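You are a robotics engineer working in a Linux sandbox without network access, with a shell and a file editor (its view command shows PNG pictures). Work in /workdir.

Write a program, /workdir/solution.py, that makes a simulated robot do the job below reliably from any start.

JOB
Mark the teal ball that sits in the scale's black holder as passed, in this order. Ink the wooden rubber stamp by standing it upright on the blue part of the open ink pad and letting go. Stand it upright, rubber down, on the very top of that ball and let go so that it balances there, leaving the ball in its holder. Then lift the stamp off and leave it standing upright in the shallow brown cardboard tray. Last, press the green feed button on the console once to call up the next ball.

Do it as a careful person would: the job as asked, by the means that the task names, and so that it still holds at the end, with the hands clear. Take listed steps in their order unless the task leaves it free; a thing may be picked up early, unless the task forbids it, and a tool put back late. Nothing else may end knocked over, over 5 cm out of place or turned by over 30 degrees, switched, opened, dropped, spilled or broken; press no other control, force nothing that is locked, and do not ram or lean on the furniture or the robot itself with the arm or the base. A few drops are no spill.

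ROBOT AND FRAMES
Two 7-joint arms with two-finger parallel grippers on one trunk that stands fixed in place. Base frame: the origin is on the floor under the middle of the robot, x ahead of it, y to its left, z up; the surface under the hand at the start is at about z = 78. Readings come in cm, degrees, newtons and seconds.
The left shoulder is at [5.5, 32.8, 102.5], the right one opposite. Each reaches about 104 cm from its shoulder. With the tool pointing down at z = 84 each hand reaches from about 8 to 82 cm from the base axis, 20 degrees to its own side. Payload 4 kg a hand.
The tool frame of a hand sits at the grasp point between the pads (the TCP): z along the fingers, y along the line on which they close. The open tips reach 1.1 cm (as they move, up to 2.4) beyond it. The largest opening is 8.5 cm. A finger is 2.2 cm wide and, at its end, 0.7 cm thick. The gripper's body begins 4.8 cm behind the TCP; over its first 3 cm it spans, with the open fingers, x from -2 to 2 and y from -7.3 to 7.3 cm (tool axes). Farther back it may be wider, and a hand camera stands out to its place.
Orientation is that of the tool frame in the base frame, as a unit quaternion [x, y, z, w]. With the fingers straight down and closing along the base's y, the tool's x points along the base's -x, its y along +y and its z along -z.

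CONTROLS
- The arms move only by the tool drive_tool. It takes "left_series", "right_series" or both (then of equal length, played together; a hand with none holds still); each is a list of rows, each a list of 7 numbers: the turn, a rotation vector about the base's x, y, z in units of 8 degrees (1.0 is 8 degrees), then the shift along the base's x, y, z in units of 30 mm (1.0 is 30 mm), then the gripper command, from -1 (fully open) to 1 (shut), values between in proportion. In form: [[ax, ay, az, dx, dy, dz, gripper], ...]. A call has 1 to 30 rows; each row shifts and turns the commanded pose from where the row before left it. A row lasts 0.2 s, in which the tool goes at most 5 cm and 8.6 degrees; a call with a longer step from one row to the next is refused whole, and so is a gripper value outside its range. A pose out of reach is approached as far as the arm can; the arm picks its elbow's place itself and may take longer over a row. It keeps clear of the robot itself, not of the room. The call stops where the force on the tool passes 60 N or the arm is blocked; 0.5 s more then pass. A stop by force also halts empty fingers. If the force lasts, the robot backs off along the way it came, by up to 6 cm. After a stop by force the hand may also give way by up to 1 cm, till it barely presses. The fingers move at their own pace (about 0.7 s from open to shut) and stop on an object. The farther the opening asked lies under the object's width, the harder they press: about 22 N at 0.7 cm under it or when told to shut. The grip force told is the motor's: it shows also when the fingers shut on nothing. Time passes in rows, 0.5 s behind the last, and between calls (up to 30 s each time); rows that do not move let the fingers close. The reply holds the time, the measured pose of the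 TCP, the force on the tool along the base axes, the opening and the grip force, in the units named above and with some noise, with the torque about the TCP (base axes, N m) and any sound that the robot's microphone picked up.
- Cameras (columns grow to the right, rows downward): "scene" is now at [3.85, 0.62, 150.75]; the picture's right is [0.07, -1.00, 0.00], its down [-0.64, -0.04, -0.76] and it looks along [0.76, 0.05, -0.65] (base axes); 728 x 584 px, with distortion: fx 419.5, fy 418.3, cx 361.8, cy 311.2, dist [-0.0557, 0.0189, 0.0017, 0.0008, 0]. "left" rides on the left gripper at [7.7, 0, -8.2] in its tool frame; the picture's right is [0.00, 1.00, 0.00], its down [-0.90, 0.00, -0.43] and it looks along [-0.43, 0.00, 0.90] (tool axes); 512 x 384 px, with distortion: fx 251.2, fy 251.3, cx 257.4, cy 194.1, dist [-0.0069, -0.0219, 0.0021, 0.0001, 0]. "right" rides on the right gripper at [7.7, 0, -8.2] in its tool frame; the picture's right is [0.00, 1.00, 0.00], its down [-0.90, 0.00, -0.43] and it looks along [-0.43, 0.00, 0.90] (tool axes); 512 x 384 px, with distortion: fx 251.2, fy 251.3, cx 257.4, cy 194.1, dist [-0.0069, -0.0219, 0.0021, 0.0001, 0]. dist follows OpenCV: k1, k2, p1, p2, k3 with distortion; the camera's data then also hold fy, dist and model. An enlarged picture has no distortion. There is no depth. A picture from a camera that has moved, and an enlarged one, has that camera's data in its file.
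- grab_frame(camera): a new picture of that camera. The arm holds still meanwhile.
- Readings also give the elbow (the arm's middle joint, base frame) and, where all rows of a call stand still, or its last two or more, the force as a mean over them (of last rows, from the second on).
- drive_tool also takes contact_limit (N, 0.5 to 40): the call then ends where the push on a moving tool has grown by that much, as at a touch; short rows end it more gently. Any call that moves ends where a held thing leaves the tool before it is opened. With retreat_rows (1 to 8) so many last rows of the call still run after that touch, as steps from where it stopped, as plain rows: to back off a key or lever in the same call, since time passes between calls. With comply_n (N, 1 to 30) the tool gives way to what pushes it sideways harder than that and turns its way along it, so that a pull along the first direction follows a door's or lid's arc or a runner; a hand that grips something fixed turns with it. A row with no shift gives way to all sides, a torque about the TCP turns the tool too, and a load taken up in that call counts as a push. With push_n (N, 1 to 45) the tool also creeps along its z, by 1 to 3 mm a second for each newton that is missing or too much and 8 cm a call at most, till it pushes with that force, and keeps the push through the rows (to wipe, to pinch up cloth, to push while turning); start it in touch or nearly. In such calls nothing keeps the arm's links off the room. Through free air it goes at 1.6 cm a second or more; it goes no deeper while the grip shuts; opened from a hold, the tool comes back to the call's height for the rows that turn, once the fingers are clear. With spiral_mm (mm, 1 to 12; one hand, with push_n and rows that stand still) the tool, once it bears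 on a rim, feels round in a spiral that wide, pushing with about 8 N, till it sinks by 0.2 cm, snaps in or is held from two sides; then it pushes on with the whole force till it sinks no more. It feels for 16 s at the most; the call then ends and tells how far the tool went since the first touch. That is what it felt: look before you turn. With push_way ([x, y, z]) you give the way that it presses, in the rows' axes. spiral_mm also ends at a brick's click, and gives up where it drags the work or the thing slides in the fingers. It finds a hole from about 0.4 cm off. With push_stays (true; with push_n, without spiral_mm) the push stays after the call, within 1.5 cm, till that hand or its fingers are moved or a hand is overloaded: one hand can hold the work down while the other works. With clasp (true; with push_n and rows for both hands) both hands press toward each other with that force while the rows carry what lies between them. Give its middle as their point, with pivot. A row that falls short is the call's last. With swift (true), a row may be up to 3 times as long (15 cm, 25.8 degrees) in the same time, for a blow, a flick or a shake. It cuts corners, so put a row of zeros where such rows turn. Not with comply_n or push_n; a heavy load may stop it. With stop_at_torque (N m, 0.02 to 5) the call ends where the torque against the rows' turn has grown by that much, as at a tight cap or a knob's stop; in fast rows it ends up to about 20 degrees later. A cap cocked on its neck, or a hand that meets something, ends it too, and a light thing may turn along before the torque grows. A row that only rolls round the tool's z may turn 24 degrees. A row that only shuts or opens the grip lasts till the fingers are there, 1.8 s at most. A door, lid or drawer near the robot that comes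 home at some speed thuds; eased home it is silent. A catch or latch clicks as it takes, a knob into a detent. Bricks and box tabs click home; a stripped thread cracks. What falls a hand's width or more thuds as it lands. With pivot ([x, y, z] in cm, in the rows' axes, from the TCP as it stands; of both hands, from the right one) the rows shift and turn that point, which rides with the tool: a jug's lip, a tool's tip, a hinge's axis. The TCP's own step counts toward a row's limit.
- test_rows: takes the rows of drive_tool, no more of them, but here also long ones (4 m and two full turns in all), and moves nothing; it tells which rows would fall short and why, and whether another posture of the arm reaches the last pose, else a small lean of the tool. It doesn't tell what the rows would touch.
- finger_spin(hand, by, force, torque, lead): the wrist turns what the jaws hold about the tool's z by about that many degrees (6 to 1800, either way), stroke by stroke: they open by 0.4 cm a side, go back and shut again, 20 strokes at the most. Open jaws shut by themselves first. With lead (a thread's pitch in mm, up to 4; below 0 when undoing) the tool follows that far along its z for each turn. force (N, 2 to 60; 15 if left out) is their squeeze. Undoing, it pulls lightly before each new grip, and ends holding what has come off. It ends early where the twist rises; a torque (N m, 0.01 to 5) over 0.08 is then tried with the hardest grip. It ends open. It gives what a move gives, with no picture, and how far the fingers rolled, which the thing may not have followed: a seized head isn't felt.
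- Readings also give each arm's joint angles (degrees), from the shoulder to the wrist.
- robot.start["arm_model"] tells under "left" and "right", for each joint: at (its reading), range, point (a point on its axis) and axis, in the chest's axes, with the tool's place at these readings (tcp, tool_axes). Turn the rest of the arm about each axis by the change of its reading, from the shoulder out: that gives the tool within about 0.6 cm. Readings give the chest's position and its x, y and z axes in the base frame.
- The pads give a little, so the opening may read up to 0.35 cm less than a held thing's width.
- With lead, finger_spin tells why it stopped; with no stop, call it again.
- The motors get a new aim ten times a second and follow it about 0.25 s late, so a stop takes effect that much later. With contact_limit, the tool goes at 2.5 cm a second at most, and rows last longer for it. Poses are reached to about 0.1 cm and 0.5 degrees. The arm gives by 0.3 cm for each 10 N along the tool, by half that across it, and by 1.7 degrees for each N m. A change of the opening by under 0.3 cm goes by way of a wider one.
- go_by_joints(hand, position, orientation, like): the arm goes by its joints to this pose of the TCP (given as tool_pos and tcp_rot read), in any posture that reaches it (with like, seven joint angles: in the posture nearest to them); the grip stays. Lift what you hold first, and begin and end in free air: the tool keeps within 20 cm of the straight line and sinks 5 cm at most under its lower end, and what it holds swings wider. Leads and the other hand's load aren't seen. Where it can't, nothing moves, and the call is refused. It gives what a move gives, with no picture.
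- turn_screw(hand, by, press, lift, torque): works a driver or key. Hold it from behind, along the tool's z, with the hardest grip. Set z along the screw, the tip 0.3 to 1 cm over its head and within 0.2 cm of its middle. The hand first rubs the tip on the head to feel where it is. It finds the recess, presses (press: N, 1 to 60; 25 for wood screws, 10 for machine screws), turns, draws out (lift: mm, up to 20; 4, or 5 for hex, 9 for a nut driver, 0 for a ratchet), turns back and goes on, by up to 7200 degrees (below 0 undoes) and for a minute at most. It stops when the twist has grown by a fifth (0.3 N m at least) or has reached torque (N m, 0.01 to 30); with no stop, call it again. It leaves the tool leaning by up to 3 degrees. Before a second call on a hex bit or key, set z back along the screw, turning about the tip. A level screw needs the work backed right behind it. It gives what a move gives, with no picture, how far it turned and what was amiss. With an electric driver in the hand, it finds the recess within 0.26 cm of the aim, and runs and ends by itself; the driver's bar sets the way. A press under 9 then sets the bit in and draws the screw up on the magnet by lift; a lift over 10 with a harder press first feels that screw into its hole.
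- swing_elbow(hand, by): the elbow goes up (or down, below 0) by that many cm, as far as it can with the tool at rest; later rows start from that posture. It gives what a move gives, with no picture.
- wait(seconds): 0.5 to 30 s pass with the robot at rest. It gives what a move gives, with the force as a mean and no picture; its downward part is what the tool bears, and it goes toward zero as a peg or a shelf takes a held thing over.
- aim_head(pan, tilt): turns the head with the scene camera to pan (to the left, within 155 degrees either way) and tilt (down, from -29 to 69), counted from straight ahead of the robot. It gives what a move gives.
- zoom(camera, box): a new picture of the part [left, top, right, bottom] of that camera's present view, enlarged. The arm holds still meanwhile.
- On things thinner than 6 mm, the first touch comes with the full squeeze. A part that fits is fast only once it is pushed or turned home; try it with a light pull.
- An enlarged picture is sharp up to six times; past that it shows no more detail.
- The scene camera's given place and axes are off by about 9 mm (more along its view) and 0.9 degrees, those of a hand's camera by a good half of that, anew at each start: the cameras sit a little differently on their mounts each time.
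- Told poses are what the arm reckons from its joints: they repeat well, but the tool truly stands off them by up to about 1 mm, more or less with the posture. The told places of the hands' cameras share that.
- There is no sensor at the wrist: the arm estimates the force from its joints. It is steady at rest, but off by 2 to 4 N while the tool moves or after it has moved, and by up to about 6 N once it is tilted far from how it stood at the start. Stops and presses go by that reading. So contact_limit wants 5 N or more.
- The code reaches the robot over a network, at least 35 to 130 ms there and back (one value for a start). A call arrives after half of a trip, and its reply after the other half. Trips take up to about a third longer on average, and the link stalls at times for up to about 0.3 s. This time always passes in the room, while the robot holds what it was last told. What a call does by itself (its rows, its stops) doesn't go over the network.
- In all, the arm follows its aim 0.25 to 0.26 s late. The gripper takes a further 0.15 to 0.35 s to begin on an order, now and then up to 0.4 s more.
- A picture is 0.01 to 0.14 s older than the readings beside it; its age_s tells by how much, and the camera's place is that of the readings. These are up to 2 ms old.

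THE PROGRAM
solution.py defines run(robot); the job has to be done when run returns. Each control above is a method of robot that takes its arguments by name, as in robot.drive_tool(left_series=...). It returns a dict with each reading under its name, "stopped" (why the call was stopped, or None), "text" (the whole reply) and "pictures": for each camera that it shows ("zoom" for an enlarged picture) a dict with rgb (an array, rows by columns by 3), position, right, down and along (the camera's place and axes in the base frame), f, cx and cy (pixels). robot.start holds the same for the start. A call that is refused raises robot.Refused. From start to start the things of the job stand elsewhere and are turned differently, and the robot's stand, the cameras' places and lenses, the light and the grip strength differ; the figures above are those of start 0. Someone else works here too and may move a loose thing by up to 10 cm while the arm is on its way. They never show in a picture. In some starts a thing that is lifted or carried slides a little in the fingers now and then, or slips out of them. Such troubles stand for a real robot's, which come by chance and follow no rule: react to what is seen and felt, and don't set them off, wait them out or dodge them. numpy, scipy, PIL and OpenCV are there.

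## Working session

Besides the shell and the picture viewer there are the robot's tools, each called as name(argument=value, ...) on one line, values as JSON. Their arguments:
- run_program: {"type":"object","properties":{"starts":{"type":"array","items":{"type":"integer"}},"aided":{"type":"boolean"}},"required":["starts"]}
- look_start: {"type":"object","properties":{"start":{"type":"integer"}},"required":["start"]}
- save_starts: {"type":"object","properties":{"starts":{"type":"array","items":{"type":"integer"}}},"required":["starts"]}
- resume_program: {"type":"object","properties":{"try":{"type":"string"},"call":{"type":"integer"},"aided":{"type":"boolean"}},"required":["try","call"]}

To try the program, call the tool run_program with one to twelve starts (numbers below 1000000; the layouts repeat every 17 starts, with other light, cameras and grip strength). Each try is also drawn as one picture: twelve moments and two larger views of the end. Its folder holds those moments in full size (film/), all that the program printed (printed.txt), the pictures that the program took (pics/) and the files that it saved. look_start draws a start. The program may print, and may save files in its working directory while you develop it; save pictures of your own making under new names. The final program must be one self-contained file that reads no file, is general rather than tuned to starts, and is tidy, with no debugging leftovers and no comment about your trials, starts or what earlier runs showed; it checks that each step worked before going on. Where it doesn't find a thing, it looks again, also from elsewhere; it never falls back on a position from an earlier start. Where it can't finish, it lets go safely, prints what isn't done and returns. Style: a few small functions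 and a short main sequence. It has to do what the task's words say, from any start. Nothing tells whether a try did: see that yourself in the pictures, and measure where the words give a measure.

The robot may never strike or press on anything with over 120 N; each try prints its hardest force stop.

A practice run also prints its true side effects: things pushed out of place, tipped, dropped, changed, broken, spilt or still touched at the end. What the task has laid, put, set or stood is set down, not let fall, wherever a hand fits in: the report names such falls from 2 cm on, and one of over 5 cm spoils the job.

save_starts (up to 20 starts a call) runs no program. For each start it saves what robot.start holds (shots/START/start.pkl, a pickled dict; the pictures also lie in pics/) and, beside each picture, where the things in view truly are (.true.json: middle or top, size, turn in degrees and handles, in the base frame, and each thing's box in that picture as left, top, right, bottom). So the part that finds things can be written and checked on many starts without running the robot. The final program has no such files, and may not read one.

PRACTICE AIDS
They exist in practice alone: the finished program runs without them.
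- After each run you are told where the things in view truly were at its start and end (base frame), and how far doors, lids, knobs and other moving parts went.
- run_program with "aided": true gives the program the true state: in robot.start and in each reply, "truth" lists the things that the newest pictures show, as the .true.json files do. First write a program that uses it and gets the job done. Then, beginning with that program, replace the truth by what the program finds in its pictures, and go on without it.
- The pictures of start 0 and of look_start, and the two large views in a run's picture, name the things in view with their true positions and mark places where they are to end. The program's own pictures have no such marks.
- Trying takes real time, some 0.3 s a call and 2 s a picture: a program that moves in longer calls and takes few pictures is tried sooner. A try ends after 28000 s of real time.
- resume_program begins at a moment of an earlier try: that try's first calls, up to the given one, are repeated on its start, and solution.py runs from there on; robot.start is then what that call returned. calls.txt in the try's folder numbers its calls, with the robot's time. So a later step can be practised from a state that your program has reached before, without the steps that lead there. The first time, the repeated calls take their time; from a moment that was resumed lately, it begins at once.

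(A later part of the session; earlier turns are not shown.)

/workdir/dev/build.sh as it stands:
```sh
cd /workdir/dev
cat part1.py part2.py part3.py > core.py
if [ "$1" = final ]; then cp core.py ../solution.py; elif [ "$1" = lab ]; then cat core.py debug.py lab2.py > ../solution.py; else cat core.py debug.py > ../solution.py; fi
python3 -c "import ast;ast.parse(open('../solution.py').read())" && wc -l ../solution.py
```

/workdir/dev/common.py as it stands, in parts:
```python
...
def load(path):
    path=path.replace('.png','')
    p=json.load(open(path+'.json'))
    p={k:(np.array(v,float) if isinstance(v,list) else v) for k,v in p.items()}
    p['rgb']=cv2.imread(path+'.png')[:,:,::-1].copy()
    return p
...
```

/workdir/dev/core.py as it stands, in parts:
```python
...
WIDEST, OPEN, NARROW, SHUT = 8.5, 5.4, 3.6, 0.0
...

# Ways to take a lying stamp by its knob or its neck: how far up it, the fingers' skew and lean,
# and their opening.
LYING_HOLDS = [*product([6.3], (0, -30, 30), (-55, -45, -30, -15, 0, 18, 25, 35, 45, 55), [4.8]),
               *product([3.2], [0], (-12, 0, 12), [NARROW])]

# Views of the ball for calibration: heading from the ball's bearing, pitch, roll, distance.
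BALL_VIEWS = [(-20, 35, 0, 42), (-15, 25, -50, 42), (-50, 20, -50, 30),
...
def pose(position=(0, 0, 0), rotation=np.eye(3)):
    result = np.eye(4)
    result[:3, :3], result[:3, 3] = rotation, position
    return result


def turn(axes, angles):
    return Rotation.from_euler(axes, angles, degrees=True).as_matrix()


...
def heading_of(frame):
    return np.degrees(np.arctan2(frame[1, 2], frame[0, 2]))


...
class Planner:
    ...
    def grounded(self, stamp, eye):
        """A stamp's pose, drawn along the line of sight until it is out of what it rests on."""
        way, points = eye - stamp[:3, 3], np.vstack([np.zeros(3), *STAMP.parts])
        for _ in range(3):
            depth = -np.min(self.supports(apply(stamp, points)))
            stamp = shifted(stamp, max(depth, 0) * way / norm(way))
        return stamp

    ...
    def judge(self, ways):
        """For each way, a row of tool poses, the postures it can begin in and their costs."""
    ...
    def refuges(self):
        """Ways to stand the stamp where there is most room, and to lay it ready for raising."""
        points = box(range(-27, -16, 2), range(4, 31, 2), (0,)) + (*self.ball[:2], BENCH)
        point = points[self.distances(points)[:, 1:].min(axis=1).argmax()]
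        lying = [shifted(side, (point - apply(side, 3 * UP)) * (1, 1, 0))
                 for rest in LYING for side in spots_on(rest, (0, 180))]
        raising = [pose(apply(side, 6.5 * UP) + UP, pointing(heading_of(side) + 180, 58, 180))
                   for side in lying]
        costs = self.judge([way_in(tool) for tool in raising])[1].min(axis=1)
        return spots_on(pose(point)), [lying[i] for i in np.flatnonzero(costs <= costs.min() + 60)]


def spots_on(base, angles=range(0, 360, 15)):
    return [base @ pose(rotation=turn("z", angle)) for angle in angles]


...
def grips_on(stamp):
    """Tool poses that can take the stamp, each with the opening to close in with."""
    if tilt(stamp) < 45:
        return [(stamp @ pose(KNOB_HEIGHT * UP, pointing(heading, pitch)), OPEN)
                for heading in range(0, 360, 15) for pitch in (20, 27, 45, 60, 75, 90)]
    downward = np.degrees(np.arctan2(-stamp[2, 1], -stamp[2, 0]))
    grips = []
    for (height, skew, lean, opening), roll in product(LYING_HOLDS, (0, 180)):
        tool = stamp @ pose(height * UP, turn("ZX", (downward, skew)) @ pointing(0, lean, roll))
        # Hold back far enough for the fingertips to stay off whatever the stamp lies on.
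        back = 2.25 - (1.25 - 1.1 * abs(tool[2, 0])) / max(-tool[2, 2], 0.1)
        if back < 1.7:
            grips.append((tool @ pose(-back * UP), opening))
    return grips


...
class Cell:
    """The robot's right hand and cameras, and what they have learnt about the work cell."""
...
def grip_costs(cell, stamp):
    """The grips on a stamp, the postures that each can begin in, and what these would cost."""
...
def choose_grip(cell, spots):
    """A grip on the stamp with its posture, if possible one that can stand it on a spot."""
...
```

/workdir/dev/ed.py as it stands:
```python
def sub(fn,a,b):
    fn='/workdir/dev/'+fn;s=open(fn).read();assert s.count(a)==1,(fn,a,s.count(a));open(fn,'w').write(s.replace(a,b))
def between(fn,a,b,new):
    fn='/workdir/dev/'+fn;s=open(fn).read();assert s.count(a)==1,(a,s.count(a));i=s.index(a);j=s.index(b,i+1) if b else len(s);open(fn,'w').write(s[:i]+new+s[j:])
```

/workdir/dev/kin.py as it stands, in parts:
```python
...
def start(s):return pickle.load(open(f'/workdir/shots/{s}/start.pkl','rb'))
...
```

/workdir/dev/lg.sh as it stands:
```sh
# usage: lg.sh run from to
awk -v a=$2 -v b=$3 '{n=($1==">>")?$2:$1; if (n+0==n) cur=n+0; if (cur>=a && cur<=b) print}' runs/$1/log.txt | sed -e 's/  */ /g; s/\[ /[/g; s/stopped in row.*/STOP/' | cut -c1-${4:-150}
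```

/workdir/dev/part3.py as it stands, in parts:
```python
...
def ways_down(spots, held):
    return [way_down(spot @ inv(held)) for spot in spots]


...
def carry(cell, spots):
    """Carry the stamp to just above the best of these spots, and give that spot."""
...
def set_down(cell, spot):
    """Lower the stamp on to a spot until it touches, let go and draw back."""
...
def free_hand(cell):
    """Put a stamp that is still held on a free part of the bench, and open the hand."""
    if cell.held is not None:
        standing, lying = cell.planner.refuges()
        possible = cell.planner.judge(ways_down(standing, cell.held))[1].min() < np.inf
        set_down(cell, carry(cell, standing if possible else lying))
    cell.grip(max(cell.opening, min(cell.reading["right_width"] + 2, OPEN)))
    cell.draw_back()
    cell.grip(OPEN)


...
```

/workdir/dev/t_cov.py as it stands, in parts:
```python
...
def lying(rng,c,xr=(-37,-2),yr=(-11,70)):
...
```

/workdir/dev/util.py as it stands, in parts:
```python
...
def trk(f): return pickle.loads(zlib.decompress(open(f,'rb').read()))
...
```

```bash
cd /workdir; wc -l solution.py; grep -vE '^[0-9]' runs/025_start20478/log.txt | grep -E '>>|^[a-z]|grip|(detect|lean|track|held) stamp 0.[6-9]' | sed -e 's/  */ /g; s/\[ /[/g; s/cpu.*//; s/ d \[[^]]*\]//; s/ at \[[^]]*\]//' | cut -c1-105 | head -130
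```

```text
1238 solution.py
 >> 0 free_hand
 >> 1 get_ready
 >> 3 free_hand
 >> 3 calibrate
 >> 17 free_hand
 >> 17 ink_stamp
 >> 25 pick_up
 29 detect stamp 0.61 d tilt 107.9 err [-8.53 40.42 -0.27] yaw -136/-163.0 tilt 105 
 29 detect stamp 0.67 d tilt 124.1 err [-8.13 41.12 0.21] yaw 68/-163.0 tilt 105 
 36 detect stamp 0.63 d tilt 124.1 err [-8.27 41.35 0.26] yaw 58/-163.0 tilt 105 
 40 detect stamp 0.61 d tilt 109.4 err [-32.86 55.58 0.23] yaw -97/-163.0 tilt 105 
 43 detect stamp 0.68 d tilt 113.9 err [-14.97 37.64 -0.12] yaw 164/-163.0 tilt 105 
 43 detect stamp 0.63 d tilt 68.6 err [-17.96 37.24 1.41] yaw 13/-163.0 tilt 105 
 49 detect stamp 0.64 d tilt 106.1 err [-0.32 0.19 0.37] yaw -180/-163.0 tilt 105 
 52 detect stamp 0.85 d tilt 105.4 err [0.66 -0.26 -0.8 ] yaw -166/-163.0 tilt 105 
 52 no grip
 >> 52 drag_clear
 61 detect stamp 0.65 d tilt 107.1 err [-0.51 0.13 0.59] yaw 152/159.0 tilt 107 
 64 detect stamp 0.87 d tilt 107.8 err [-0.26 0.01 0.41] yaw 156/159.0 tilt 107 
 64 no grip
 >> 64 drag_clear
 76 detect stamp 0.83 d tilt 107.2 err [-0.04 -0.07 0.13] yaw 158/156.0 tilt 107 
 76 detect stamp 0.62 d tilt 123.9 err [0.02 -2.07 1.39] yaw 105/156.0 tilt 107 
 76 no grip
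 >> 76 drag_clear
 88 detect stamp 0.85 d tilt 107.4 err [0.19 -0.12 -0.17] yaw 176/175.0 tilt 107 
 88 detect stamp 0.85 d tilt 107.4 err [0.23 -0.14 -0.23] yaw 175/175.0 tilt 107 
 88 no grip
 >> 88 drag_clear
 100 detect stamp 0.73 d tilt 107.5 err [0.35 -0.33 -0.46] yaw 165/166.0 tilt 107 
 100 detect stamp 0.71 d tilt 107.4 err [0.4 -0.36 -0.53] yaw 165/166.0 tilt 107 
 102 detect stamp 0.74 d tilt 107.4 err [0.37 -0.28 -0.41] yaw 166/166.0 tilt 107 
 102 detect stamp 0.74 d tilt 107.3 err [0.41 -0.31 -0.47] yaw 166/166.0 tilt 107 
 104 detect stamp 0.69 d tilt 107.7 err [0.21 -0.05 -0.07] yaw 157/166.0 tilt 107 
 104 detect stamp 0.61 d tilt 130.1 err [0.64 -1.76 1.26] yaw 100/166.0 tilt 107 
 104 no grip
 >> 104 drag_clear
ink_stamp: the fingers did not get round the stamp
 >> 112 free_hand
 >> 112 ink_stamp
 >> 112 pick_up
 116 detect stamp 0.83 d tilt 107.1 err [-0.07 -0.11 0.18] yaw 173/173.0 tilt 107 
 116 no grip
 >> 116 drag_clear
 128 detect stamp 0.80 d tilt 107.5 err [0.38 -0.3 -0.59] yaw 167/168.0 tilt 107 
 128 detect stamp 0.79 d tilt 107.7 err [0.32 -0.26 -0.48] yaw 168/168.0 tilt 107 
 128 no grip
 >> 128 drag_clear
 140 detect stamp 0.87 d tilt 107.4 err [0.4 -0.22 -0.43] yaw 174/173.0 tilt 107 
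 140 no grip
 >> 140 drag_clear
 152 detect stamp 0.85 d tilt 107.4 err [0.12 -0.1 0.01] yaw 169/166.0 tilt 107 
 152 detect stamp 0.65 d tilt 15.8 err [-0.98 0.49 1.64] yaw 153/166.0 tilt 107 
 152 no grip
 >> 152 drag_clear
 164 detect stamp 0.85 d tilt 107.6 err [0.01 -0.13 0.11] yaw 167/165.0 tilt 107 
 164 no grip
 >> 164 drag_clear
ink_stamp: the fingers did not get round the stamp
 >> 172 free_hand
 >> 172 ink_stamp
 >> 172 pick_up
 176 detect stamp 0.90 d tilt 107.5 err [0.26 -0.29 -0.3 ] yaw 169/169.0 tilt 107 
 176 no grip
 >> 176 drag_clear
 186 detect stamp 0.61 d tilt 108.0 err [-0.01 0.03 0.12] yaw 171/169.0 tilt 107 
 189 detect stamp 0.88 d tilt 107.3 err [0.12 -0.07 0.03] yaw 170/169.0 tilt 107 
 189 no grip
 >> 189 drag_clear
 199 detect stamp 0.61 d tilt 120.6 err [-6.48 42.27 1.19] yaw 58/166.0 tilt 107 
 205 detect stamp 0.62 d tilt 108.2 err [-0.49 0.08 0.49] yaw 167/166.0 tilt 107 
 207 detect stamp 0.80 d tilt 107.7 err [0.25 -0.22 -0.31] yaw 165/166.0 tilt 107 
 207 detect stamp 0.62 d tilt 15.5 err [-1.1 0.54 1.65] yaw 153/166.0 tilt 107 
 207 no grip
 >> 207 drag_clear
 219 detect stamp 0.82 d tilt 107.3 err [0.22 -0.22 -0.3 ] yaw 168/169.0 tilt 107 
 219 detect stamp 0.81 d tilt 107.3 err [0.26 -0.24 -0.35] yaw 167/169.0 tilt 107 
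 219 no grip
 >> 219 drag_clear
 228 detect stamp 0.67 d tilt 107.4 err [-0.4 0.06 0.55] yaw -172/177.0 tilt 107 
 231 detect stamp 0.86 d tilt 107.3 err [0.18 -0.13 -0.16] yaw 179/177.0 tilt 107 
 231 no grip
 >> 231 drag_clear
ink_stamp: the fingers did not get round the stamp
 >> 239 free_hand
 >> 239 ink_stamp
 >> 239 pick_up
 240 detect stamp 0.77 d tilt 107.6 err [-0.23 0.1 0.49] yaw 178/171.0 tilt 107 
 243 detect stamp 0.92 d tilt 107.7 err [0.26 -0.21 -0.18] yaw 172/171.0 tilt 107 
 243 no grip
 >> 243 drag_clear
 251 detect stamp 0.84 d tilt 99.5 err [0.04 -0.11 0.16] yaw -162/175.0 tilt 98 
 251 detect stamp 0.68 d tilt 126.6 err [0.53 -1.29 1.48] yaw 98/175.0 tilt 98 
 253 detect stamp 0.94 d tilt 98.9 err [0.3 -0.19 -0.25] yaw 177/175.0 tilt 98 
 253 no grip
 >> 253 drag_clear
 262 detect stamp 0.92 d tilt 106.0 err [0.33 -0.1 -0.36] yaw 173/175.0 tilt 107 
 265 detect stamp 0.92 d tilt 106.1 err [0.28 -0.22 -0.36] yaw -175/175.0 tilt 107 
 265 grip heading -4 pitch 76 x_z -0.24 in stamp [-1.07 -0.05 5.68] 4.8 
 269 track stamp 0.93 tilt 106.4 err [0.21 -0.04 -0.4 ] yaw 174/175.0 tilt 107 
 271 track stamp 0.91 tilt 106.2 err [0.19 -0.02 -0.28] yaw 175/175.0 tilt 107 
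 >> 275 carry
ink_stamp: the arm cannot get there
 >> 275 free_hand
 >> 275 carry
ink_stamp: the stamp slipped out of the fingers
 >> 277 free_hand
 >> 279 ink_stamp
 >> 279 pick_up
 280 detect stamp 0.83 d tilt 106.0 err [0.09 -0.34 -0.34] yaw 87/88.0 tilt 107 
 283 detect stamp 0.91 d tilt 107.3 err [0.13 -0.22 -0.75] yaw 80/88.0 tilt 107 
 283 grip heading 87 pitch 85 x_z 0.09 in stamp [-1.07 0.04 2.97] 3.6 
 286 track stamp 0.93 tilt 106.6 err [0.03 -0.3 -0.49] yaw 88/88.0 tilt 107 
 288 track stamp 0.96 tilt 106.1 err [0.08 -0.29 -0.4 ] yaw 87/88.0 tilt 107 
 292 held stamp 0.97 tilt 106.3 err [0.03 -0.05 -0.12] yaw 87/86.0 tilt 107 
 >> 292 carry
ink_stamp: the arm cannot get there
 >> 292 free_hand
 >> 292 carry
 >> 294 set_down
 295 held stamp 0.94 tilt 105.2 err [-0.03 -0.12 -0.1 ] yaw 31/30.0 tilt 105 
 >> 300 ink_stamp
 >> 300 pick_up
 300 grip heading 30 pitch 57 x_z -0.54 in stamp [-1.4 0. 6.76] 4.8 
 304 track stamp 0.92 tilt 106.2 err [0.27 0.23 -0.44] yaw 30/30.0 tilt 107 
 306 track stamp 0.94 tilt 106.9 err [0.22 0.21 -0.28] yaw 30/30.0 tilt 107 
 310 held stamp 0.79 tilt 105.2 err [-0.06 0.05 -0.04] yaw 28/29.0 tilt 107 
 >> 310 carry
ink_stamp: the arm cannot get there
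 >> 310 free_hand
```

View /workdir/runs/025_start20478/film.png

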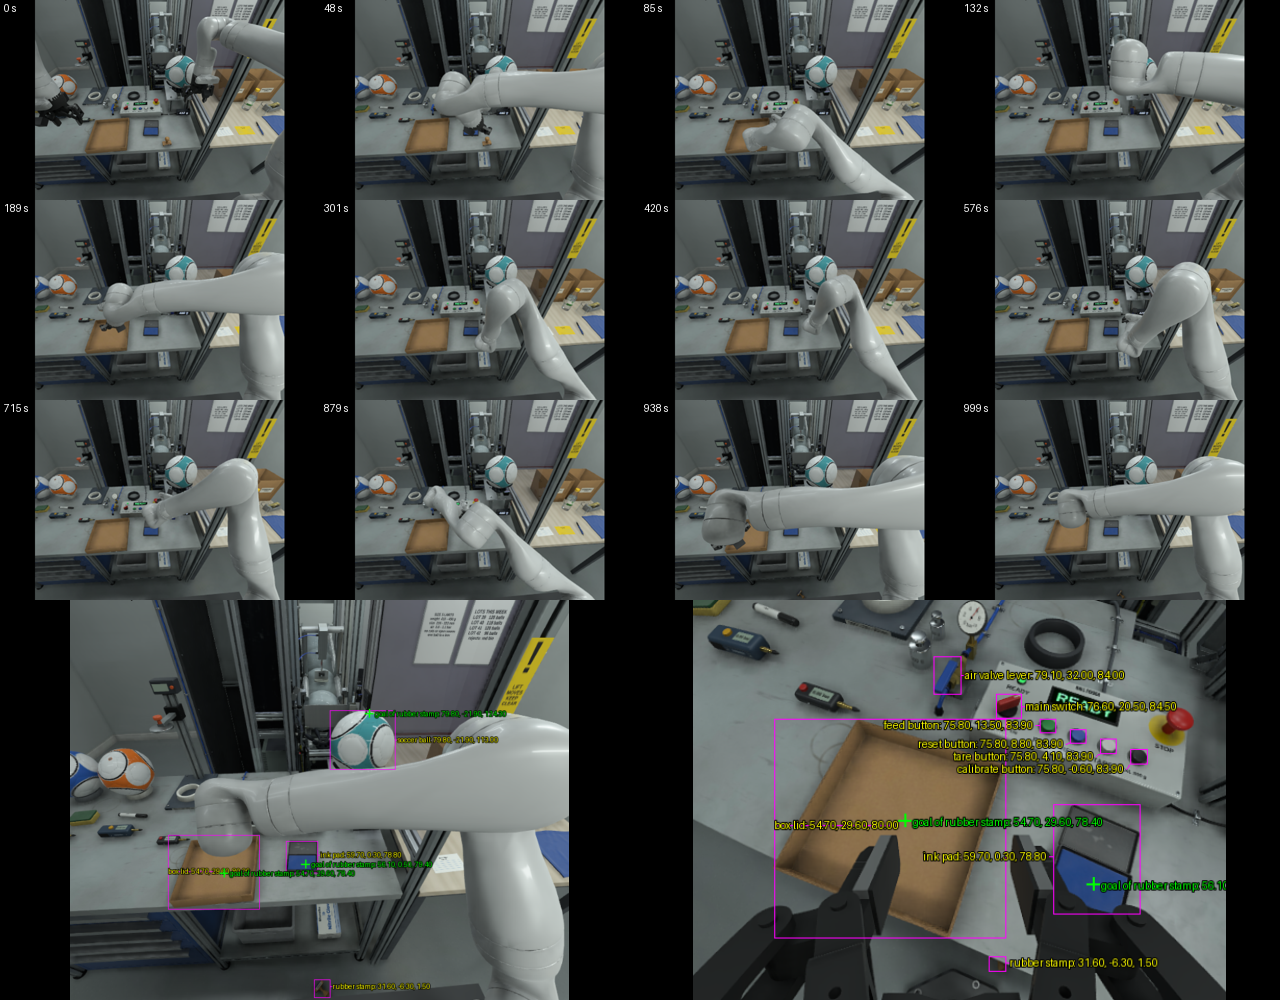

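```bash
cd /workdir; sh dev/lg.sh 025_start20478 52 76 135 | grep -v 'detect stamp 0.[0-5]' | grep -v lean; echo ...; cd dev; python3 - <<'E'
from util import *
last=None
for f in sorted(glob.glob('../runs/025_start20478/trk_*detect*')):
    t=trk(f)['truth'].get('rubber stamp')
    if t is None: continue
    c=tuple(t['centre'])
    if c!=last: print(f.split('_')[-2],c,t['yaw'],t['tilt'],end=' | ')
    last=c
E
cd ..; echo; sh dev/lg.sh 025_start20478 335 362 125 | grep -v 'detect stamp' | grep -v lean | tail -32
```

```text
 52 detect stamp 0.85 at [73.6 -17.34 81.19] d tilt 105.4 err [0.66 -0.26 -0.8 ] yaw -166/-163.0 tilt 105 cpu 0.4
 52 no grip
 >> 52 drag_clear
53 go_by 224.2 [61.7 -17.1 101.01] [38 25 0 110 -96 -45 61] gap 8.4@1 F [0.0, -1.4, 0.3] w 5.4 like 1 
54 go_by 226.6 [67.84 -15.92 94.31] [36 40 2 110 -67 -48 30] gap 4.2@12 F [-0.5, -1.2, -1.8] w 5.4 like 1 
55 drive 228.2 [67.83 -15.93 94.31] [36 40 2 111 -66 -48 29] gap 4.2@12 F [0.5, -2.2, -1.6] w 1.47 
56 drive 232.4 [73.09 -17.37 87.1 ] [32 52 3 104 -58 -48 22] gap 0.9@10 F [-0.4, -1.9, -1.9] w 1.47 15 
57 drive 236.3 [73.1 -17.19 86.23] [32 53 3 104 -57 -48 20] gap 0.8@10 F [-0.1, -0.5, -0.6] w 1.53 6 STOP
58 drive 241.1 [63.2 -15.63 85.94] [40 50 0 118 -60 -58 11] gap 7.4@0 F [1.5, -1.4, -2.7] w 1.47 20 
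59 drive 242.7 [58.02 -14.33 94.4 ] [45 36 -2 123 -72 -58 23] gap 11.6@5 F [0.5, -3.5, -2.1] w 1.47 
60 drive 244.5 [58. -14.32 94.4 ] [45 36 -2 123 -72 -58 23] gap 11.6@5 F [-0.6, -2.4, -2.0] w 5.4 
 61 detect stamp 0.65 at [70.67 -17.15 81.98] d tilt 107.1 err [-0.51 0.13 0.59] yaw 152/159.0 tilt 107 cpu 0.3
62 go_by 247.8 [56.11 -15.72 99.36] [34 25 -15 116 -95 -55 52] gap 12.8@5 F [0.4, -3.6, -3.3] w 5.4 like 1 
63 go_by 250.1 [51.97 -12.78 105.57] [22 14 -29 109 -118 -53 80] gap 14.8@5 F [0.7, -2.3, -1.7] w 5.4 like 0 
 64 detect stamp 0.87 at [70.94 -17.24 81.84] d tilt 107.8 err [-0.26 0.01 0.41] yaw 156/159.0 tilt 107 cpu 0.3
 64 no grip
 >> 64 drag_clear
65 go_by 253.3 [60.41 -16.3 100.51] [29 26 -14 112 -92 -52 55] gap 9.9@1 F [-0.7, -1.9, -1.3] w 5.4 like 0 
66 go_by 255.4 [65.66 -16.04 94.46] [37 38 1 114 -67 -50 27] gap 6.3@12 F [0.1, -2.3, -1.5] w 5.4 like 1 
67 drive 256.9 [65.65 -16.05 94.46] [37 38 1 114 -67 -50 27] gap 6.2@12 F [0.5, -2.2, -1.6] w 1.47 
68 drive 261.1 [70.75 -17.53 87.3 ] [33 50 2 108 -57 -50 19] gap 3.2@10 F [-0.2, 0.2, -0.1] w 1.47 15 
69 drive 265.9 [70.81 -17.44 86. ] [32 52 2 108 -55 -51 17] gap 3.1@10 F [-0.3, -1.5, -0.6] w 1.47 6 STOP
70 drive 270.8 [61.11 -13.95 85.73] [42 50 -1 119 -63 -60 11] gap 7.3@0 F [1.3, -2.3, -1.9] w 1.47 20 
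71 drive 272.4 [55.87 -12.58 94.12] [48 36 -4 124 -75 -60 23] gap 10.5@5 F [-0.2, -2.4, -2.2] w 1.47 
72 drive 274.2 [55.86 -12.59 94.11] [48 36 -4 124 -76 -60 23] gap 10.5@5 F [0.0, -2.4, -1.7] w 5.4 
74 go_by 277.6 [56.64 -11.96 100.01] [39 30 -16 109 -97 -65 47] gap 12.0@5 F [0.8, -1.6, -3.6] w 5.4 like 1 
75 go_by 279.6 [53.69 -9.1 105.17] [30 26 -30 94 -118 -72 71] gap 14.2@5 F [0.3, -1.4, -2.3] w 5.4 like 0 
 76 detect stamp 0.83 at [70.82 -17.74 81.52] d tilt 107.2 err [-0.04 -0.07 0.13] yaw 158/156.0 tilt 107 cpu 0.5
 76 detect stamp 0.62 at [71.7 -23.05 83.76] d tilt 123.9 err [0.02 -2.07 1.39] yaw 105/156.0 tilt 107 cpu 0.8
 76 no grip
 >> 76 drag_clear
...
018 (76.2, -18.5, 81.0) -163.0 105 | 061 (74.5, -18.5, 80.3) 159.0 107 | 073 (74.1, -19.1, 80.3) 156.0 107 | 097 (74.4, -18.7, 80.3) 166.0 107 | 113 (74.5, -18.9, 80.3) 173.0 107 | 125 (74.3, -19.6, 80.3) 168.0 107 | 137 (74.2, -19.6, 80.3) 173.0 107 | 149 (73.9, -18.9, 80.3) 166.0 107 | 161 (74.2, -19.3, 80.3) 165.0 107 | 173 (74.3, -19.5, 80.3) 169.0 107 | 186 (73.9, -18.9, 80.3) 169.0 107 | 198 (74.4, -19.4, 80.3) 166.0 107 | 216 (74.7, -19.5, 80.3) 169.0 107 | 228 (73.7, -19.1, 80.3) 177.0 107 | 240 (72.2, -17.7, 80.3) 171.0 107 | 251 (71.0, -18.0, 80.6) 175.0 98 | 262 (63.6, -13.3, 80.3) 175.0 107 | 280 (56.7, -17.4, 80.3) 88.0 107 | 358 (31.6, -6.3, 1.5) 135.0 89 | 
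337 drive 868.0 [56.15 0.6 85.82] [47 52 28 63 -21 71 -103] gap 6.8@2 F [0.1, 0.0, -0.5] w 2.91 10 
338 drive 870.6 [56.18 0.59 85.23] [47 53 28 63 -21 71 -103] gap 6.2@2 F [-0.2, 0.3, 1.0] w 2.91 5 STOP
339 drive 872.2 [56.18 0.6 85.23] [47 53 28 63 -21 71 -103] gap 6.2@2 F [-0.1, 1.0, 0.8] w 5.43 
340 drive 873.8 [56.21 0.78 95.28] [46 48 29 53 -19 84 -105] gap 13.5@1 F [-0.5, -1.0, -1.7] w 5.43 
341 wait 875.9 [56.2 0.81 95.24] [46 48 29 53 -19 85 -105] gap 13.5@1 F [-0.6, -1.1, -1.6] w 5.43 
 342 track stamp 0.96 at [56.22 0.47 79.22] d [0.09 -0.02 -0.16] tilt 0.7 err [-0.1 -0.07 -0.18] yaw -82/-81.0 tilt 0 cpu 0.1
 343 track ink pad 0.95 at [56.11 0.39 79.29] d [-0. -0.11 -0.01] tilt 0.0 err [-0.09 -0.11] yaw -94/-94.0 cpu 0.1
 >> 343 free_hand
 >> 343 mark_ball
 >> 343 pick_up
 343 grip heading -52 pitch 27 x_z 0.89 in stamp [0. 0. 5.7] 5.4 cpu 1.1
344 go_by 879.5 [53.87 -0.03 91.16] [60 57 30 53 6 87 -110] gap 12.0@2 F [0.7, -0.9, -0.8] w 5.43 like 0 
345 go_by 881.5 [52.97 4.51 93.6 ] [74 65 30 52 31 88 -114] gap 7.1@4 F [-0.1, -2.9, -2.1] w 5.43 like 0 
 346 track stamp 0.95 at [56.5 0.2 79.13] d [0.28 -0.25 -0.17] tilt 0.8 err [0.16 -0.34 -0.27] yaw -79/-81.0 tilt 0 cpu 0.1
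347 drive 884.9 [55.14 1.83 88.34] [72 68 31 57 31 82 -118] gap 8.2@4 F [-0.4, -2.3, 0.1] w 5.43 15 
 348 track stamp 0.95 at [56.43 0.12 79.18] d [-0.03 -0.12 -0.11] tilt 0.5 err [0.12 -0.35 -0.22] yaw -81/-81.0 tilt 0 cpu 0.
349 drive 887.2 [56.38 0.09 84.97] [72 70 31 61 31 76 -121] gap 5.2@2 F [-0.8, -2.6, -0.3] w 5.43 15 
350 drive 888.8 [56.33 0.12 84.95] [72 70 31 61 31 76 -121] gap 5.2@2 F [-0.4, -2.5, -0.1] w 2.91 
351 drive 889.8 [56.33 0.15 89.53] [72 66 32 61 32 78 -118] gap 8.4@4 F [0.5, -2.4, -3.7] w 2.91 
 352 held stamp 0.90 at [56.34 0.26 83.89] d [-0.06 0.07 0.02] tilt 1.5 err [0.07 -0.3 -0.12] yaw -81/-81.0 tilt 2 cpu 0.1
 352 swing stamp 0.90 at [56.34 0.26 83.89] d [-0.06 0.07 0.02] tilt 1.5 err [0.07 -0.3 -0.12] yaw -81/-81.0 tilt 2 cpu 0.3
 >> 352 carry
353 go_by 892.5 [64.51 -3.57 106.85] [56 42 17 64 43 71 -92] gap 9.7@5 F [-0.4, -0.4, -4.0] w 2.91 like 0 
354 go_by 894.9 [65.97 -12.05 131.31] [41 18 1 67 55 63 -67] gap 10.9@5 F [0.0, -2.2, -2.4] w 0.0 like 1 stopped (right hand)
mark_ball: the stamp slipped out of the fingers
 >> 354 free_hand
355 drive 896.3 [65.98 -12.04 131.3 ] [41 18 1 67 55 63 -67] gap 10.9@5 F [-0.1, -1.9, -2.4] w 2.01 
356 drive 897.9 [65.98 -12.04 131.22] [41 18 1 67 55 63 -67] gap 10.9@5 F [0.1, -2.2, -2.0] w 5.4 
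 >> 356 ink_stamp
 >> 356 pick_up
359 go_by 905.0 [50.54 22.64 109.72] [64 43 1 44 29 74 -59] gap 7.4@5 F [-0.5, -1.7, -0.5] w 5.4 like 0 
361 go_by 910.5 [49.9 -2.94 106.75] [50 30 2 67 24 85 -96] gap 8.4@5 F [1.3, -0.3, -0.4] w 5.4 like 2 
```

```bash
cd /workdir/dev; cp part1.py old/part1_023.py; cp part2.py old/part2_023.py; python3 - <<'E'
from ed import *
sub('part1.py','''# Ways to take a lying stamp by its knob or its neck: how far up it, the fingers' skew and lean,
# and their opening.
''','''# Ways to take a lying stamp by its knob or its neck, or by its block if that stands on end:
# how far up the stamp, the fingers' skew and lean, and their opening.
''')
sub('part1.py','''               *product([3.2], [0], (-12, 0, 12), [NARROW])]
''','''               *product([3.2], [0], (-12, 0, 12), [NARROW])]
BLOCK_HOLDS = [*product([0.95], (0, -12, 12), (-80, -68, -55, -35), [4.6])]
''')
sub('part2.py','''    grips = []
    for (height, skew, lean, opening), roll in product(LYING_HOLDS, (0, 180)):
''','''    holds, grips = LYING_HOLDS + (BLOCK_HOLDS if abs(stamp[2, 1]) < 0.3 else []), []
    for (height, skew, lean, opening), roll in product(holds, (0, 180)):
''')
E
sh build.sh; cat > t_blk.py <<'E'
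from util import *
from core import *
import types
st=pickle.load(open('../shots/10/start.pkl','rb'))
class R: start=st
cell=Cell(R); cell.planner.ball=np.array([79.8,-21.9,113.])
cell.places['ink pad']=pose((56.2,.5,79.4),turn('z',-94)); cell.places['tray']=pose((54.7,29.6,78.4),turn('z',-87))
for f in sorted(glob.glob('../runs/025_start20478/trk_*detect*')):
    d=trk(f);n=int(f.split('_')[-2])
    if n in (52,64,76,88,116,140,176,243,253,265,283) and d['found'] is not None:
        s=cell.planner.grounded(d['found'],d['pose'][:3,3]);cell.places['stamp']=s
        g,starts,c=grip_costs(cell,s)
        ch=choose_grip(cell,spots_on(cell.places['tray']))
        ok=[i for i in range(len(g)) if c[i].min()<np.inf]
        print(n,s[:3,3],'feasible',len(ok),'block',sum(g[i][1]==4.6 for i in ok),'of',sum(x[1]==4.6 for x in g),None if ch is None else ('head %.0f pitch %.0f xz %.2f'%(heading_of(ch[0]),-np.degrees(np.arcsin(ch[0][2,2])),ch[0][2,0]),(inv(s)@ch[0])[:3,3],ch[1]),'%.0f'%c.min())
E
python3 t_blk.py
```

```text
1239 ../solution.py
52 [ 77.13 -15.08  83.77] feasible 0 block 0 of 0 None inf
64 [ 70.94 -17.24  81.84] feasible 11 block 11 of 24 None 65
76 [ 71.7  -23.05  83.76] feasible 0 block 0 of 0 None inf
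88 [ 70.69 -18.84  81.41] feasible 8 block 8 of 24 None 120
140 [ 70.88 -19.24  81.41] feasible 7 block 7 of 24 None 447
176 [ 70.97 -18.98  81.42] feasible 7 block 7 of 24 None 392
243 [ 68.91 -17.21  81.44] feasible 14 block 14 of 24 ('head -10 pitch 73 xz -0.30', array([-1.05, -0.01,  0.21]), 4.6) 24
253 [ 67.55 -17.79  81.15] feasible 15 block 15 of 24 ('head -5 pitch 64 xz -0.44', array([-1.14, -0.01,  0.15]), 4.6) 19
265 [ 60.14 -13.18  81.34] feasible 32 block 18 of 24 ('head -4 pitch 76 xz -0.24', array([-1.07, -0.05,  5.68]), 4.8) 18
283 [ 56.93 -14.16  81.41] feasible 35 block 13 of 24 ('head 87 pitch 85 xz 0.09', array([-1.07,  0.04,  2.97]), 3.6) 6
```

```bash
cd /workdir/dev; python3 - <<'E'
from ed import *
sub('part2.py','''        """Ways to stand the stamp where there is most room, and to lay it ready for raising."""
''','''        """Ways to stand the stamp where there is most room, lay it ready for raising, or lay it."""
''')
sub('part2.py','''        return spots_on(pose(point)), [lying[i] for i in np.flatnonzero(costs <= costs.min() + 60)]
''','''        ready = [lying[i] for i in np.flatnonzero(costs <= costs.min() + 60)]
        return spots_on(pose(point)), ready, lying
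''')
sub('part3.py','''        standing, lying = cell.planner.refuges()
        possible = cell.planner.judge(ways_down(standing, cell.held))[1].min() < np.inf
        set_down(cell, carry(cell, standing if possible else lying))
''','''        for spots in cell.planner.refuges():
            if cell.planner.judge(ways_down(spots, cell.held))[1].min() < np.inf:
                break
        set_down(cell, carry(cell, spots))
''')
E
sh build.sh; awk 'length>100' core.py; time python3 t_blk.py
```

```text
1241 ../solution.py
52 [ 77.13 -15.08  83.77] feasible 0 block 0 of 0 None inf
64 [ 70.94 -17.24  81.84] feasible 11 block 11 of 24 ('head -21 pitch 28 xz 0.88', array([-0.29,  0.01, -0.68]), 4.6) 65
76 [ 71.7  -23.05  83.76] feasible 0 block 0 of 0 None inf
88 [ 70.69 -18.84  81.41] feasible 8 block 8 of 24 ('head -19 pitch 27 xz 0.89', array([-0.29,  0.34, -0.64]), 4.6) 120
140 [ 70.88 -19.24  81.41] feasible 7 block 7 of 24 ('head -21 pitch 27 xz 0.89', array([-0.29,  0.34, -0.64]), 4.6) 447
176 [ 70.97 -18.98  81.42] feasible 7 block 7 of 24 ('head -24 pitch 27 xz 0.89', array([-0.29,  0.34, -0.64]), 4.6) 392
243 [ 68.91 -17.21  81.44] feasible 14 block 14 of 24 ('head -10 pitch 73 xz -0.30', array([-1.05, -0.01,  0.21]), 4.6) 24
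253 [ 67.55 -17.79  81.15] feasible 15 block 15 of 24 ('head -5 pitch 64 xz -0.44', array([-1.14, -0.01,  0.15]), 4.6) 19
265 [ 60.14 -13.18  81.34] feasible 32 block 18 of 24 ('head -4 pitch 76 xz -0.24', array([-1.07, -0.05,  5.68]), 4.8) 18
283 [ 56.93 -14.16  81.41] feasible 35 block 13 of 24 ('head 87 pitch 85 xz 0.09', array([-1.07,  0.04,  2.97]), 3.6) 6
real	0m21.453s
user	0m8.328s
sys	0m0.353s
```

resume_program(try="024_start20478", call=78, aided=true)

```text
start 20478: the program ran to its end; ended at 573 s after 226 calls; force stops 0; side effects: none; picture: runs/026_start20478/film.png
truly, at the start (base frame, cm): rubber stamp middle [45.7, -9.8, 81.7], turned -82.0 degrees; ink pad top [56.2, 0.5, 79.4], turned -94.0 degrees; soccer ball middle [79.8, -21.9, 113.0], turned -90.0 degrees; box lid top [54.7, 29.6, 78.4], turned -87.0 degrees; feed button middle [75.8, 13.5, 83.9], slid to -0.0 (shut 0.0, open 0.4); scale ball holder middle [79.9, -21.9, 100.5], slid to 0.06 (shut -0.1, open 0.4); box lid middle [54.7, 29.6, 80.0], turned -87.0 degrees; ink pad middle [59.8, 0.3, 78.8], turned -94.0 degrees
truly, at the end (base frame, cm): rubber stamp middle [54.7, 29.7, 82.1], turned 153.0 degrees; ink pad top [56.1, 0.5, 79.4], turned -94.0 degrees; soccer ball middle [79.8, -21.9, 113.0], turned -90.0 degrees; box lid top [54.7, 29.6, 78.4], turned -87.0 degrees; feed button middle [75.8, 13.5, 83.9], slid to -0.0 (shut 0.0, open 0.4); reset button middle [75.8, 8.8, 83.9], slid to -0.0 (shut 0.0, open 0.4); tare button middle [75.8, 4.1, 83.9], slid to -0.0 (shut 0.0, open 0.4); main switch middle [76.6, 20.5, 84.5], turned to 90.0 degrees (shut 0.0, open 90.0); calibrate button middle [75.8, -0.6, 83.9], slid to -0.0 (shut 0.0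, open 0.4); emergency stop middle [82.9, -4.5, 85.9], slid to 0.0 (shut 0.0, open 0.8); air valve lever middle [79.1, 32.0, 84.0], turned to 90.0 degrees (shut 0.0, open 90.0); ink pad middle [59.7, 0.2, 78.8], turned -94.0 degrees; box lid middle [54.7, 29.6, 80.0], turned -87.0 degrees; ball stand middle [100.0, 17.0, 79.4], turned -90.0 degrees; test weight middle [86.0, 40.5, 80.9], turned -90.0 degrees; test weight middle [94.0, 40.5, 80.4], turned -90.0 degrees
truly, parts that move: feed button slides from 0 (shut) to 4 (open) mm: -0 at the start, -0 to 4 on the way, -0 at the end; scale ball holder slides from -1 (shut) to 4 (open) mm: 0.6 at the start, 0.6 to 0.7 on the way, 0.6 at the end; tare button slides from 0 (shut) to 4 (open) mm: -0 at the start, -0 to -0 on the way, -0 at the end; reset button slides from 0 (shut) to 4 (open) mm: -0 at the start, -0 to -0 on the way, -0 at the end; calibrate button slides from 0 (shut) to 4 (open) mm: -0 at the start, -0 to -0 on the way, -0 at the end; emergency stop slides from 0 (shut) to 8 (open) mm: 0 at the start, 0 to 0 on the way, 0 at the end; main switch turns from 0 (shut) to 90 (open) degrees: 90 at the start, 90 to 90 on the way, 90 at the end; air valve lever turns from 0 (shut) to 90 (open) degrees: 90 at the start, 90 to 90 on the way, 90 at the end
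ink_stamp: the arm cannot get there
ink_stamp: the arm cannot get there
mark_ball: the stamp slipped out of the fingers
cpu 121
```

```bash
cd /workdir; grep -vE '^[0-9]' runs/026_start20478/log.txt | grep -E '>> [0-9]+ (drag|set_down|[a-z]+_(stamp|ball|feed))|^[a-z]|grip|held stamp' | sed -e 's/  */ /g; s/\[ /[/g; s/cpu.*//; s/ d \[[^]]*\]//; s/ at \[[^]]*\]//' | cut -c1-100; sh dev/lg.sh 026_start20478 64 84 120 | grep -E '^[0-9]'
```

```text
 >> 17 ink_stamp
 62 no grip
 >> 62 drag_clear
 74 grip heading -37 pitch 27 x_z 0.89 in stamp [-0.29 0.01 -0.68] 4.6 
 82 held stamp 0.89 tilt 106.6 err [0.12 -0.21 -0.07] yaw 144/142.0 tilt 107 
ink_stamp: the arm cannot get there
 >> 83 set_down
 84 held stamp 0.94 tilt 104.7 err [0.22 -0.21 -0.11] yaw 147/147.0 tilt 105 
 >> 89 ink_stamp
 89 grip heading 150 pitch 87 x_z -0.05 in stamp [-1.03 -0. 2.98] 3.6 
 101 held stamp 0.89 tilt 106.1 err [-0.22 -0.03 -0.25] yaw 152/149.0 tilt 107 
ink_stamp: the arm cannot get there
 >> 103 set_down
 104 held stamp 0.91 tilt 105.4 err [-0.05 -0.18 -0.19] yaw -120/-122.0 tilt 105 
 >> 109 ink_stamp
 109 grip heading -98 pitch 41 x_z 0.74 in stamp [-1.3 0.46 7.09] 4.8 
 122 held stamp 0.95 tilt 107.2 err [-0.16 -0.16 -0.16] yaw -122/-123.0 tilt 107 
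 >> 129 set_down
 130 held stamp 0.83 tilt 0.6 err [0.06 0.41 0.07] yaw 74/74.0 tilt 1 
 >> 137 mark_ball
 137 grip heading -31 pitch 27 x_z 0.89 in stamp [0. -0. 5.7] 5.4 
 147 held stamp 0.75 tilt 4.2 err [-1.15 0.57 3.96] yaw 74/71.0 tilt 0 
mark_ball: the stamp slipped out of the fingers
 >> 150 ink_stamp
 153 grip heading -48 pitch 75 x_z 0.26 in stamp [-0. 0. 5.7] 5.4 
 161 held stamp 0.95 tilt 2.7 err [-0.2 -0.06 -0.06] yaw 72/71.0 tilt 0 
 >> 163 set_down
 164 held stamp 0.94 tilt 0.4 err [-0.18 -0.04 -0.01] yaw 74/73.0 tilt 3 
 >> 171 mark_ball
 171 grip heading -47 pitch 27 x_z 0.89 in stamp [0. 0. 5.7] 5.4 
 179 held stamp 0.92 tilt 0.3 err [0.11 -0.11 -0.06] yaw 73/73.0 tilt 0 
 >> 182 set_down
 183 held stamp 0.76 tilt 1.1 err [0.25 -0.28 -0.32] yaw 103/103.0 tilt 3 
 >> 189 stow_stamp
 189 grip heading -21 pitch 25 x_z 0.90 in stamp [0. 0. 5.7] 5.4 
 197 held stamp 0.86 tilt 2.5 err [0.05 -0.12 0.14] yaw 98/99.0 tilt 2 
 >> 201 set_down
 202 held stamp 0.91 tilt 0.2 err [-0.05 0.11 -0.13] yaw 152/152.0 tilt 3 
 >> 209 press_feed
64 go_by 290.6 [67.42 -17.78 94.23] [25 36 1 122 -31 -45 12] gap 5.0@12 F [0.7, -0.1, -0.6] w 5.4 like 1 
65 drive 292.1 [67.42 -17.68 94.35] [25 36 1 122 -31 -45 12] gap 5.1@12 F [0.4, -0.9, -1.0] w 1.47 
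66 drive 296.3 [72.72 -17.79 86.97] [22 49 1 113 -26 -48 8] gap 2.0@12 F [-1.3, -0.9, -1.5] w 1.47 15 
67 drive 299.3 [72.76 -17.74 86.46] [22 50 1 113 -26 -50 7] gap 2.0@12 F [-0.5, 0.4, 1.3] w 1.53 6 STOP
68 drive 304.5 [62.76 -13.21 86.23] [33 48 -2 125 -37 -60 6] gap 7.7@0 F [0.8, -0.9, -2.0] w 1.47 20 
69 drive 306.1 [57.39 -13.27 94.54] [39 32 -2 133 -47 -55 13] gap 12.7@5 F [0.9, -0.9, -2.6] w 1.47 
70 drive 307.8 [57.37 -13.17 94.62] [39 32 -2 133 -47 -55 13] gap 12.6@5 F [1.6, -2.0, -2.0] w 5.4 
72 go_by 312.8 [57.69 -15.75 101.4 ] [32 24 -14 120 -82 -55 46] gap 13.1@5 F [0.9, -0.8, -2.8] w 5.4 like 1 
73 go_by 315.3 [51.58 -11.26 105.35] [25 15 -28 108 -118 -55 79] gap 14.2@5 F [0.8, -1.6, -3.3] w 5.4 like 1 
75 go_by 319.4 [65.95 -12.48 90.4 ] [44 51 -1 89 -102 -64 45] gap 7.1@12 F [0.4, -1.1, -1.4] w 5.4 like 0 
77 drive 322.6 [68.3 -14.55 85.32] [41 57 1 88 -98 -60 40] gap 3.5@14 F [-0.7, -0.7, -1.1] w 5.4 15 
79 drive 325.0 [70.07 -15.68 81.81] [40 62 2 85 -96 -59 38] gap 1.4@14 F [1.1, -2.8, -1.6] w 4.59 15 
80 drive 326.6 [70.04 -15.68 81.78] [40 62 2 85 -96 -59 38] gap 1.4@14 F [1.3, -2.9, -2.1] w 2.79 
81 drive 327.6 [70.04 -15.72 86.31] [40 57 1 86 -98 -60 42] gap 2.5@10 F [0.6, -3.0, -3.6] w 2.79 
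83 go_by 330.6 [49.86 -16.03 86.51] [38 52 -27 121 -88 -85 11] gap 8.0@0 F [1.1, -1.7, -3.2] w 2.79 like 3 
```

```bash
cd /workdir/dev; sh build.sh lab
```

```text
1265 ../solution.py
```

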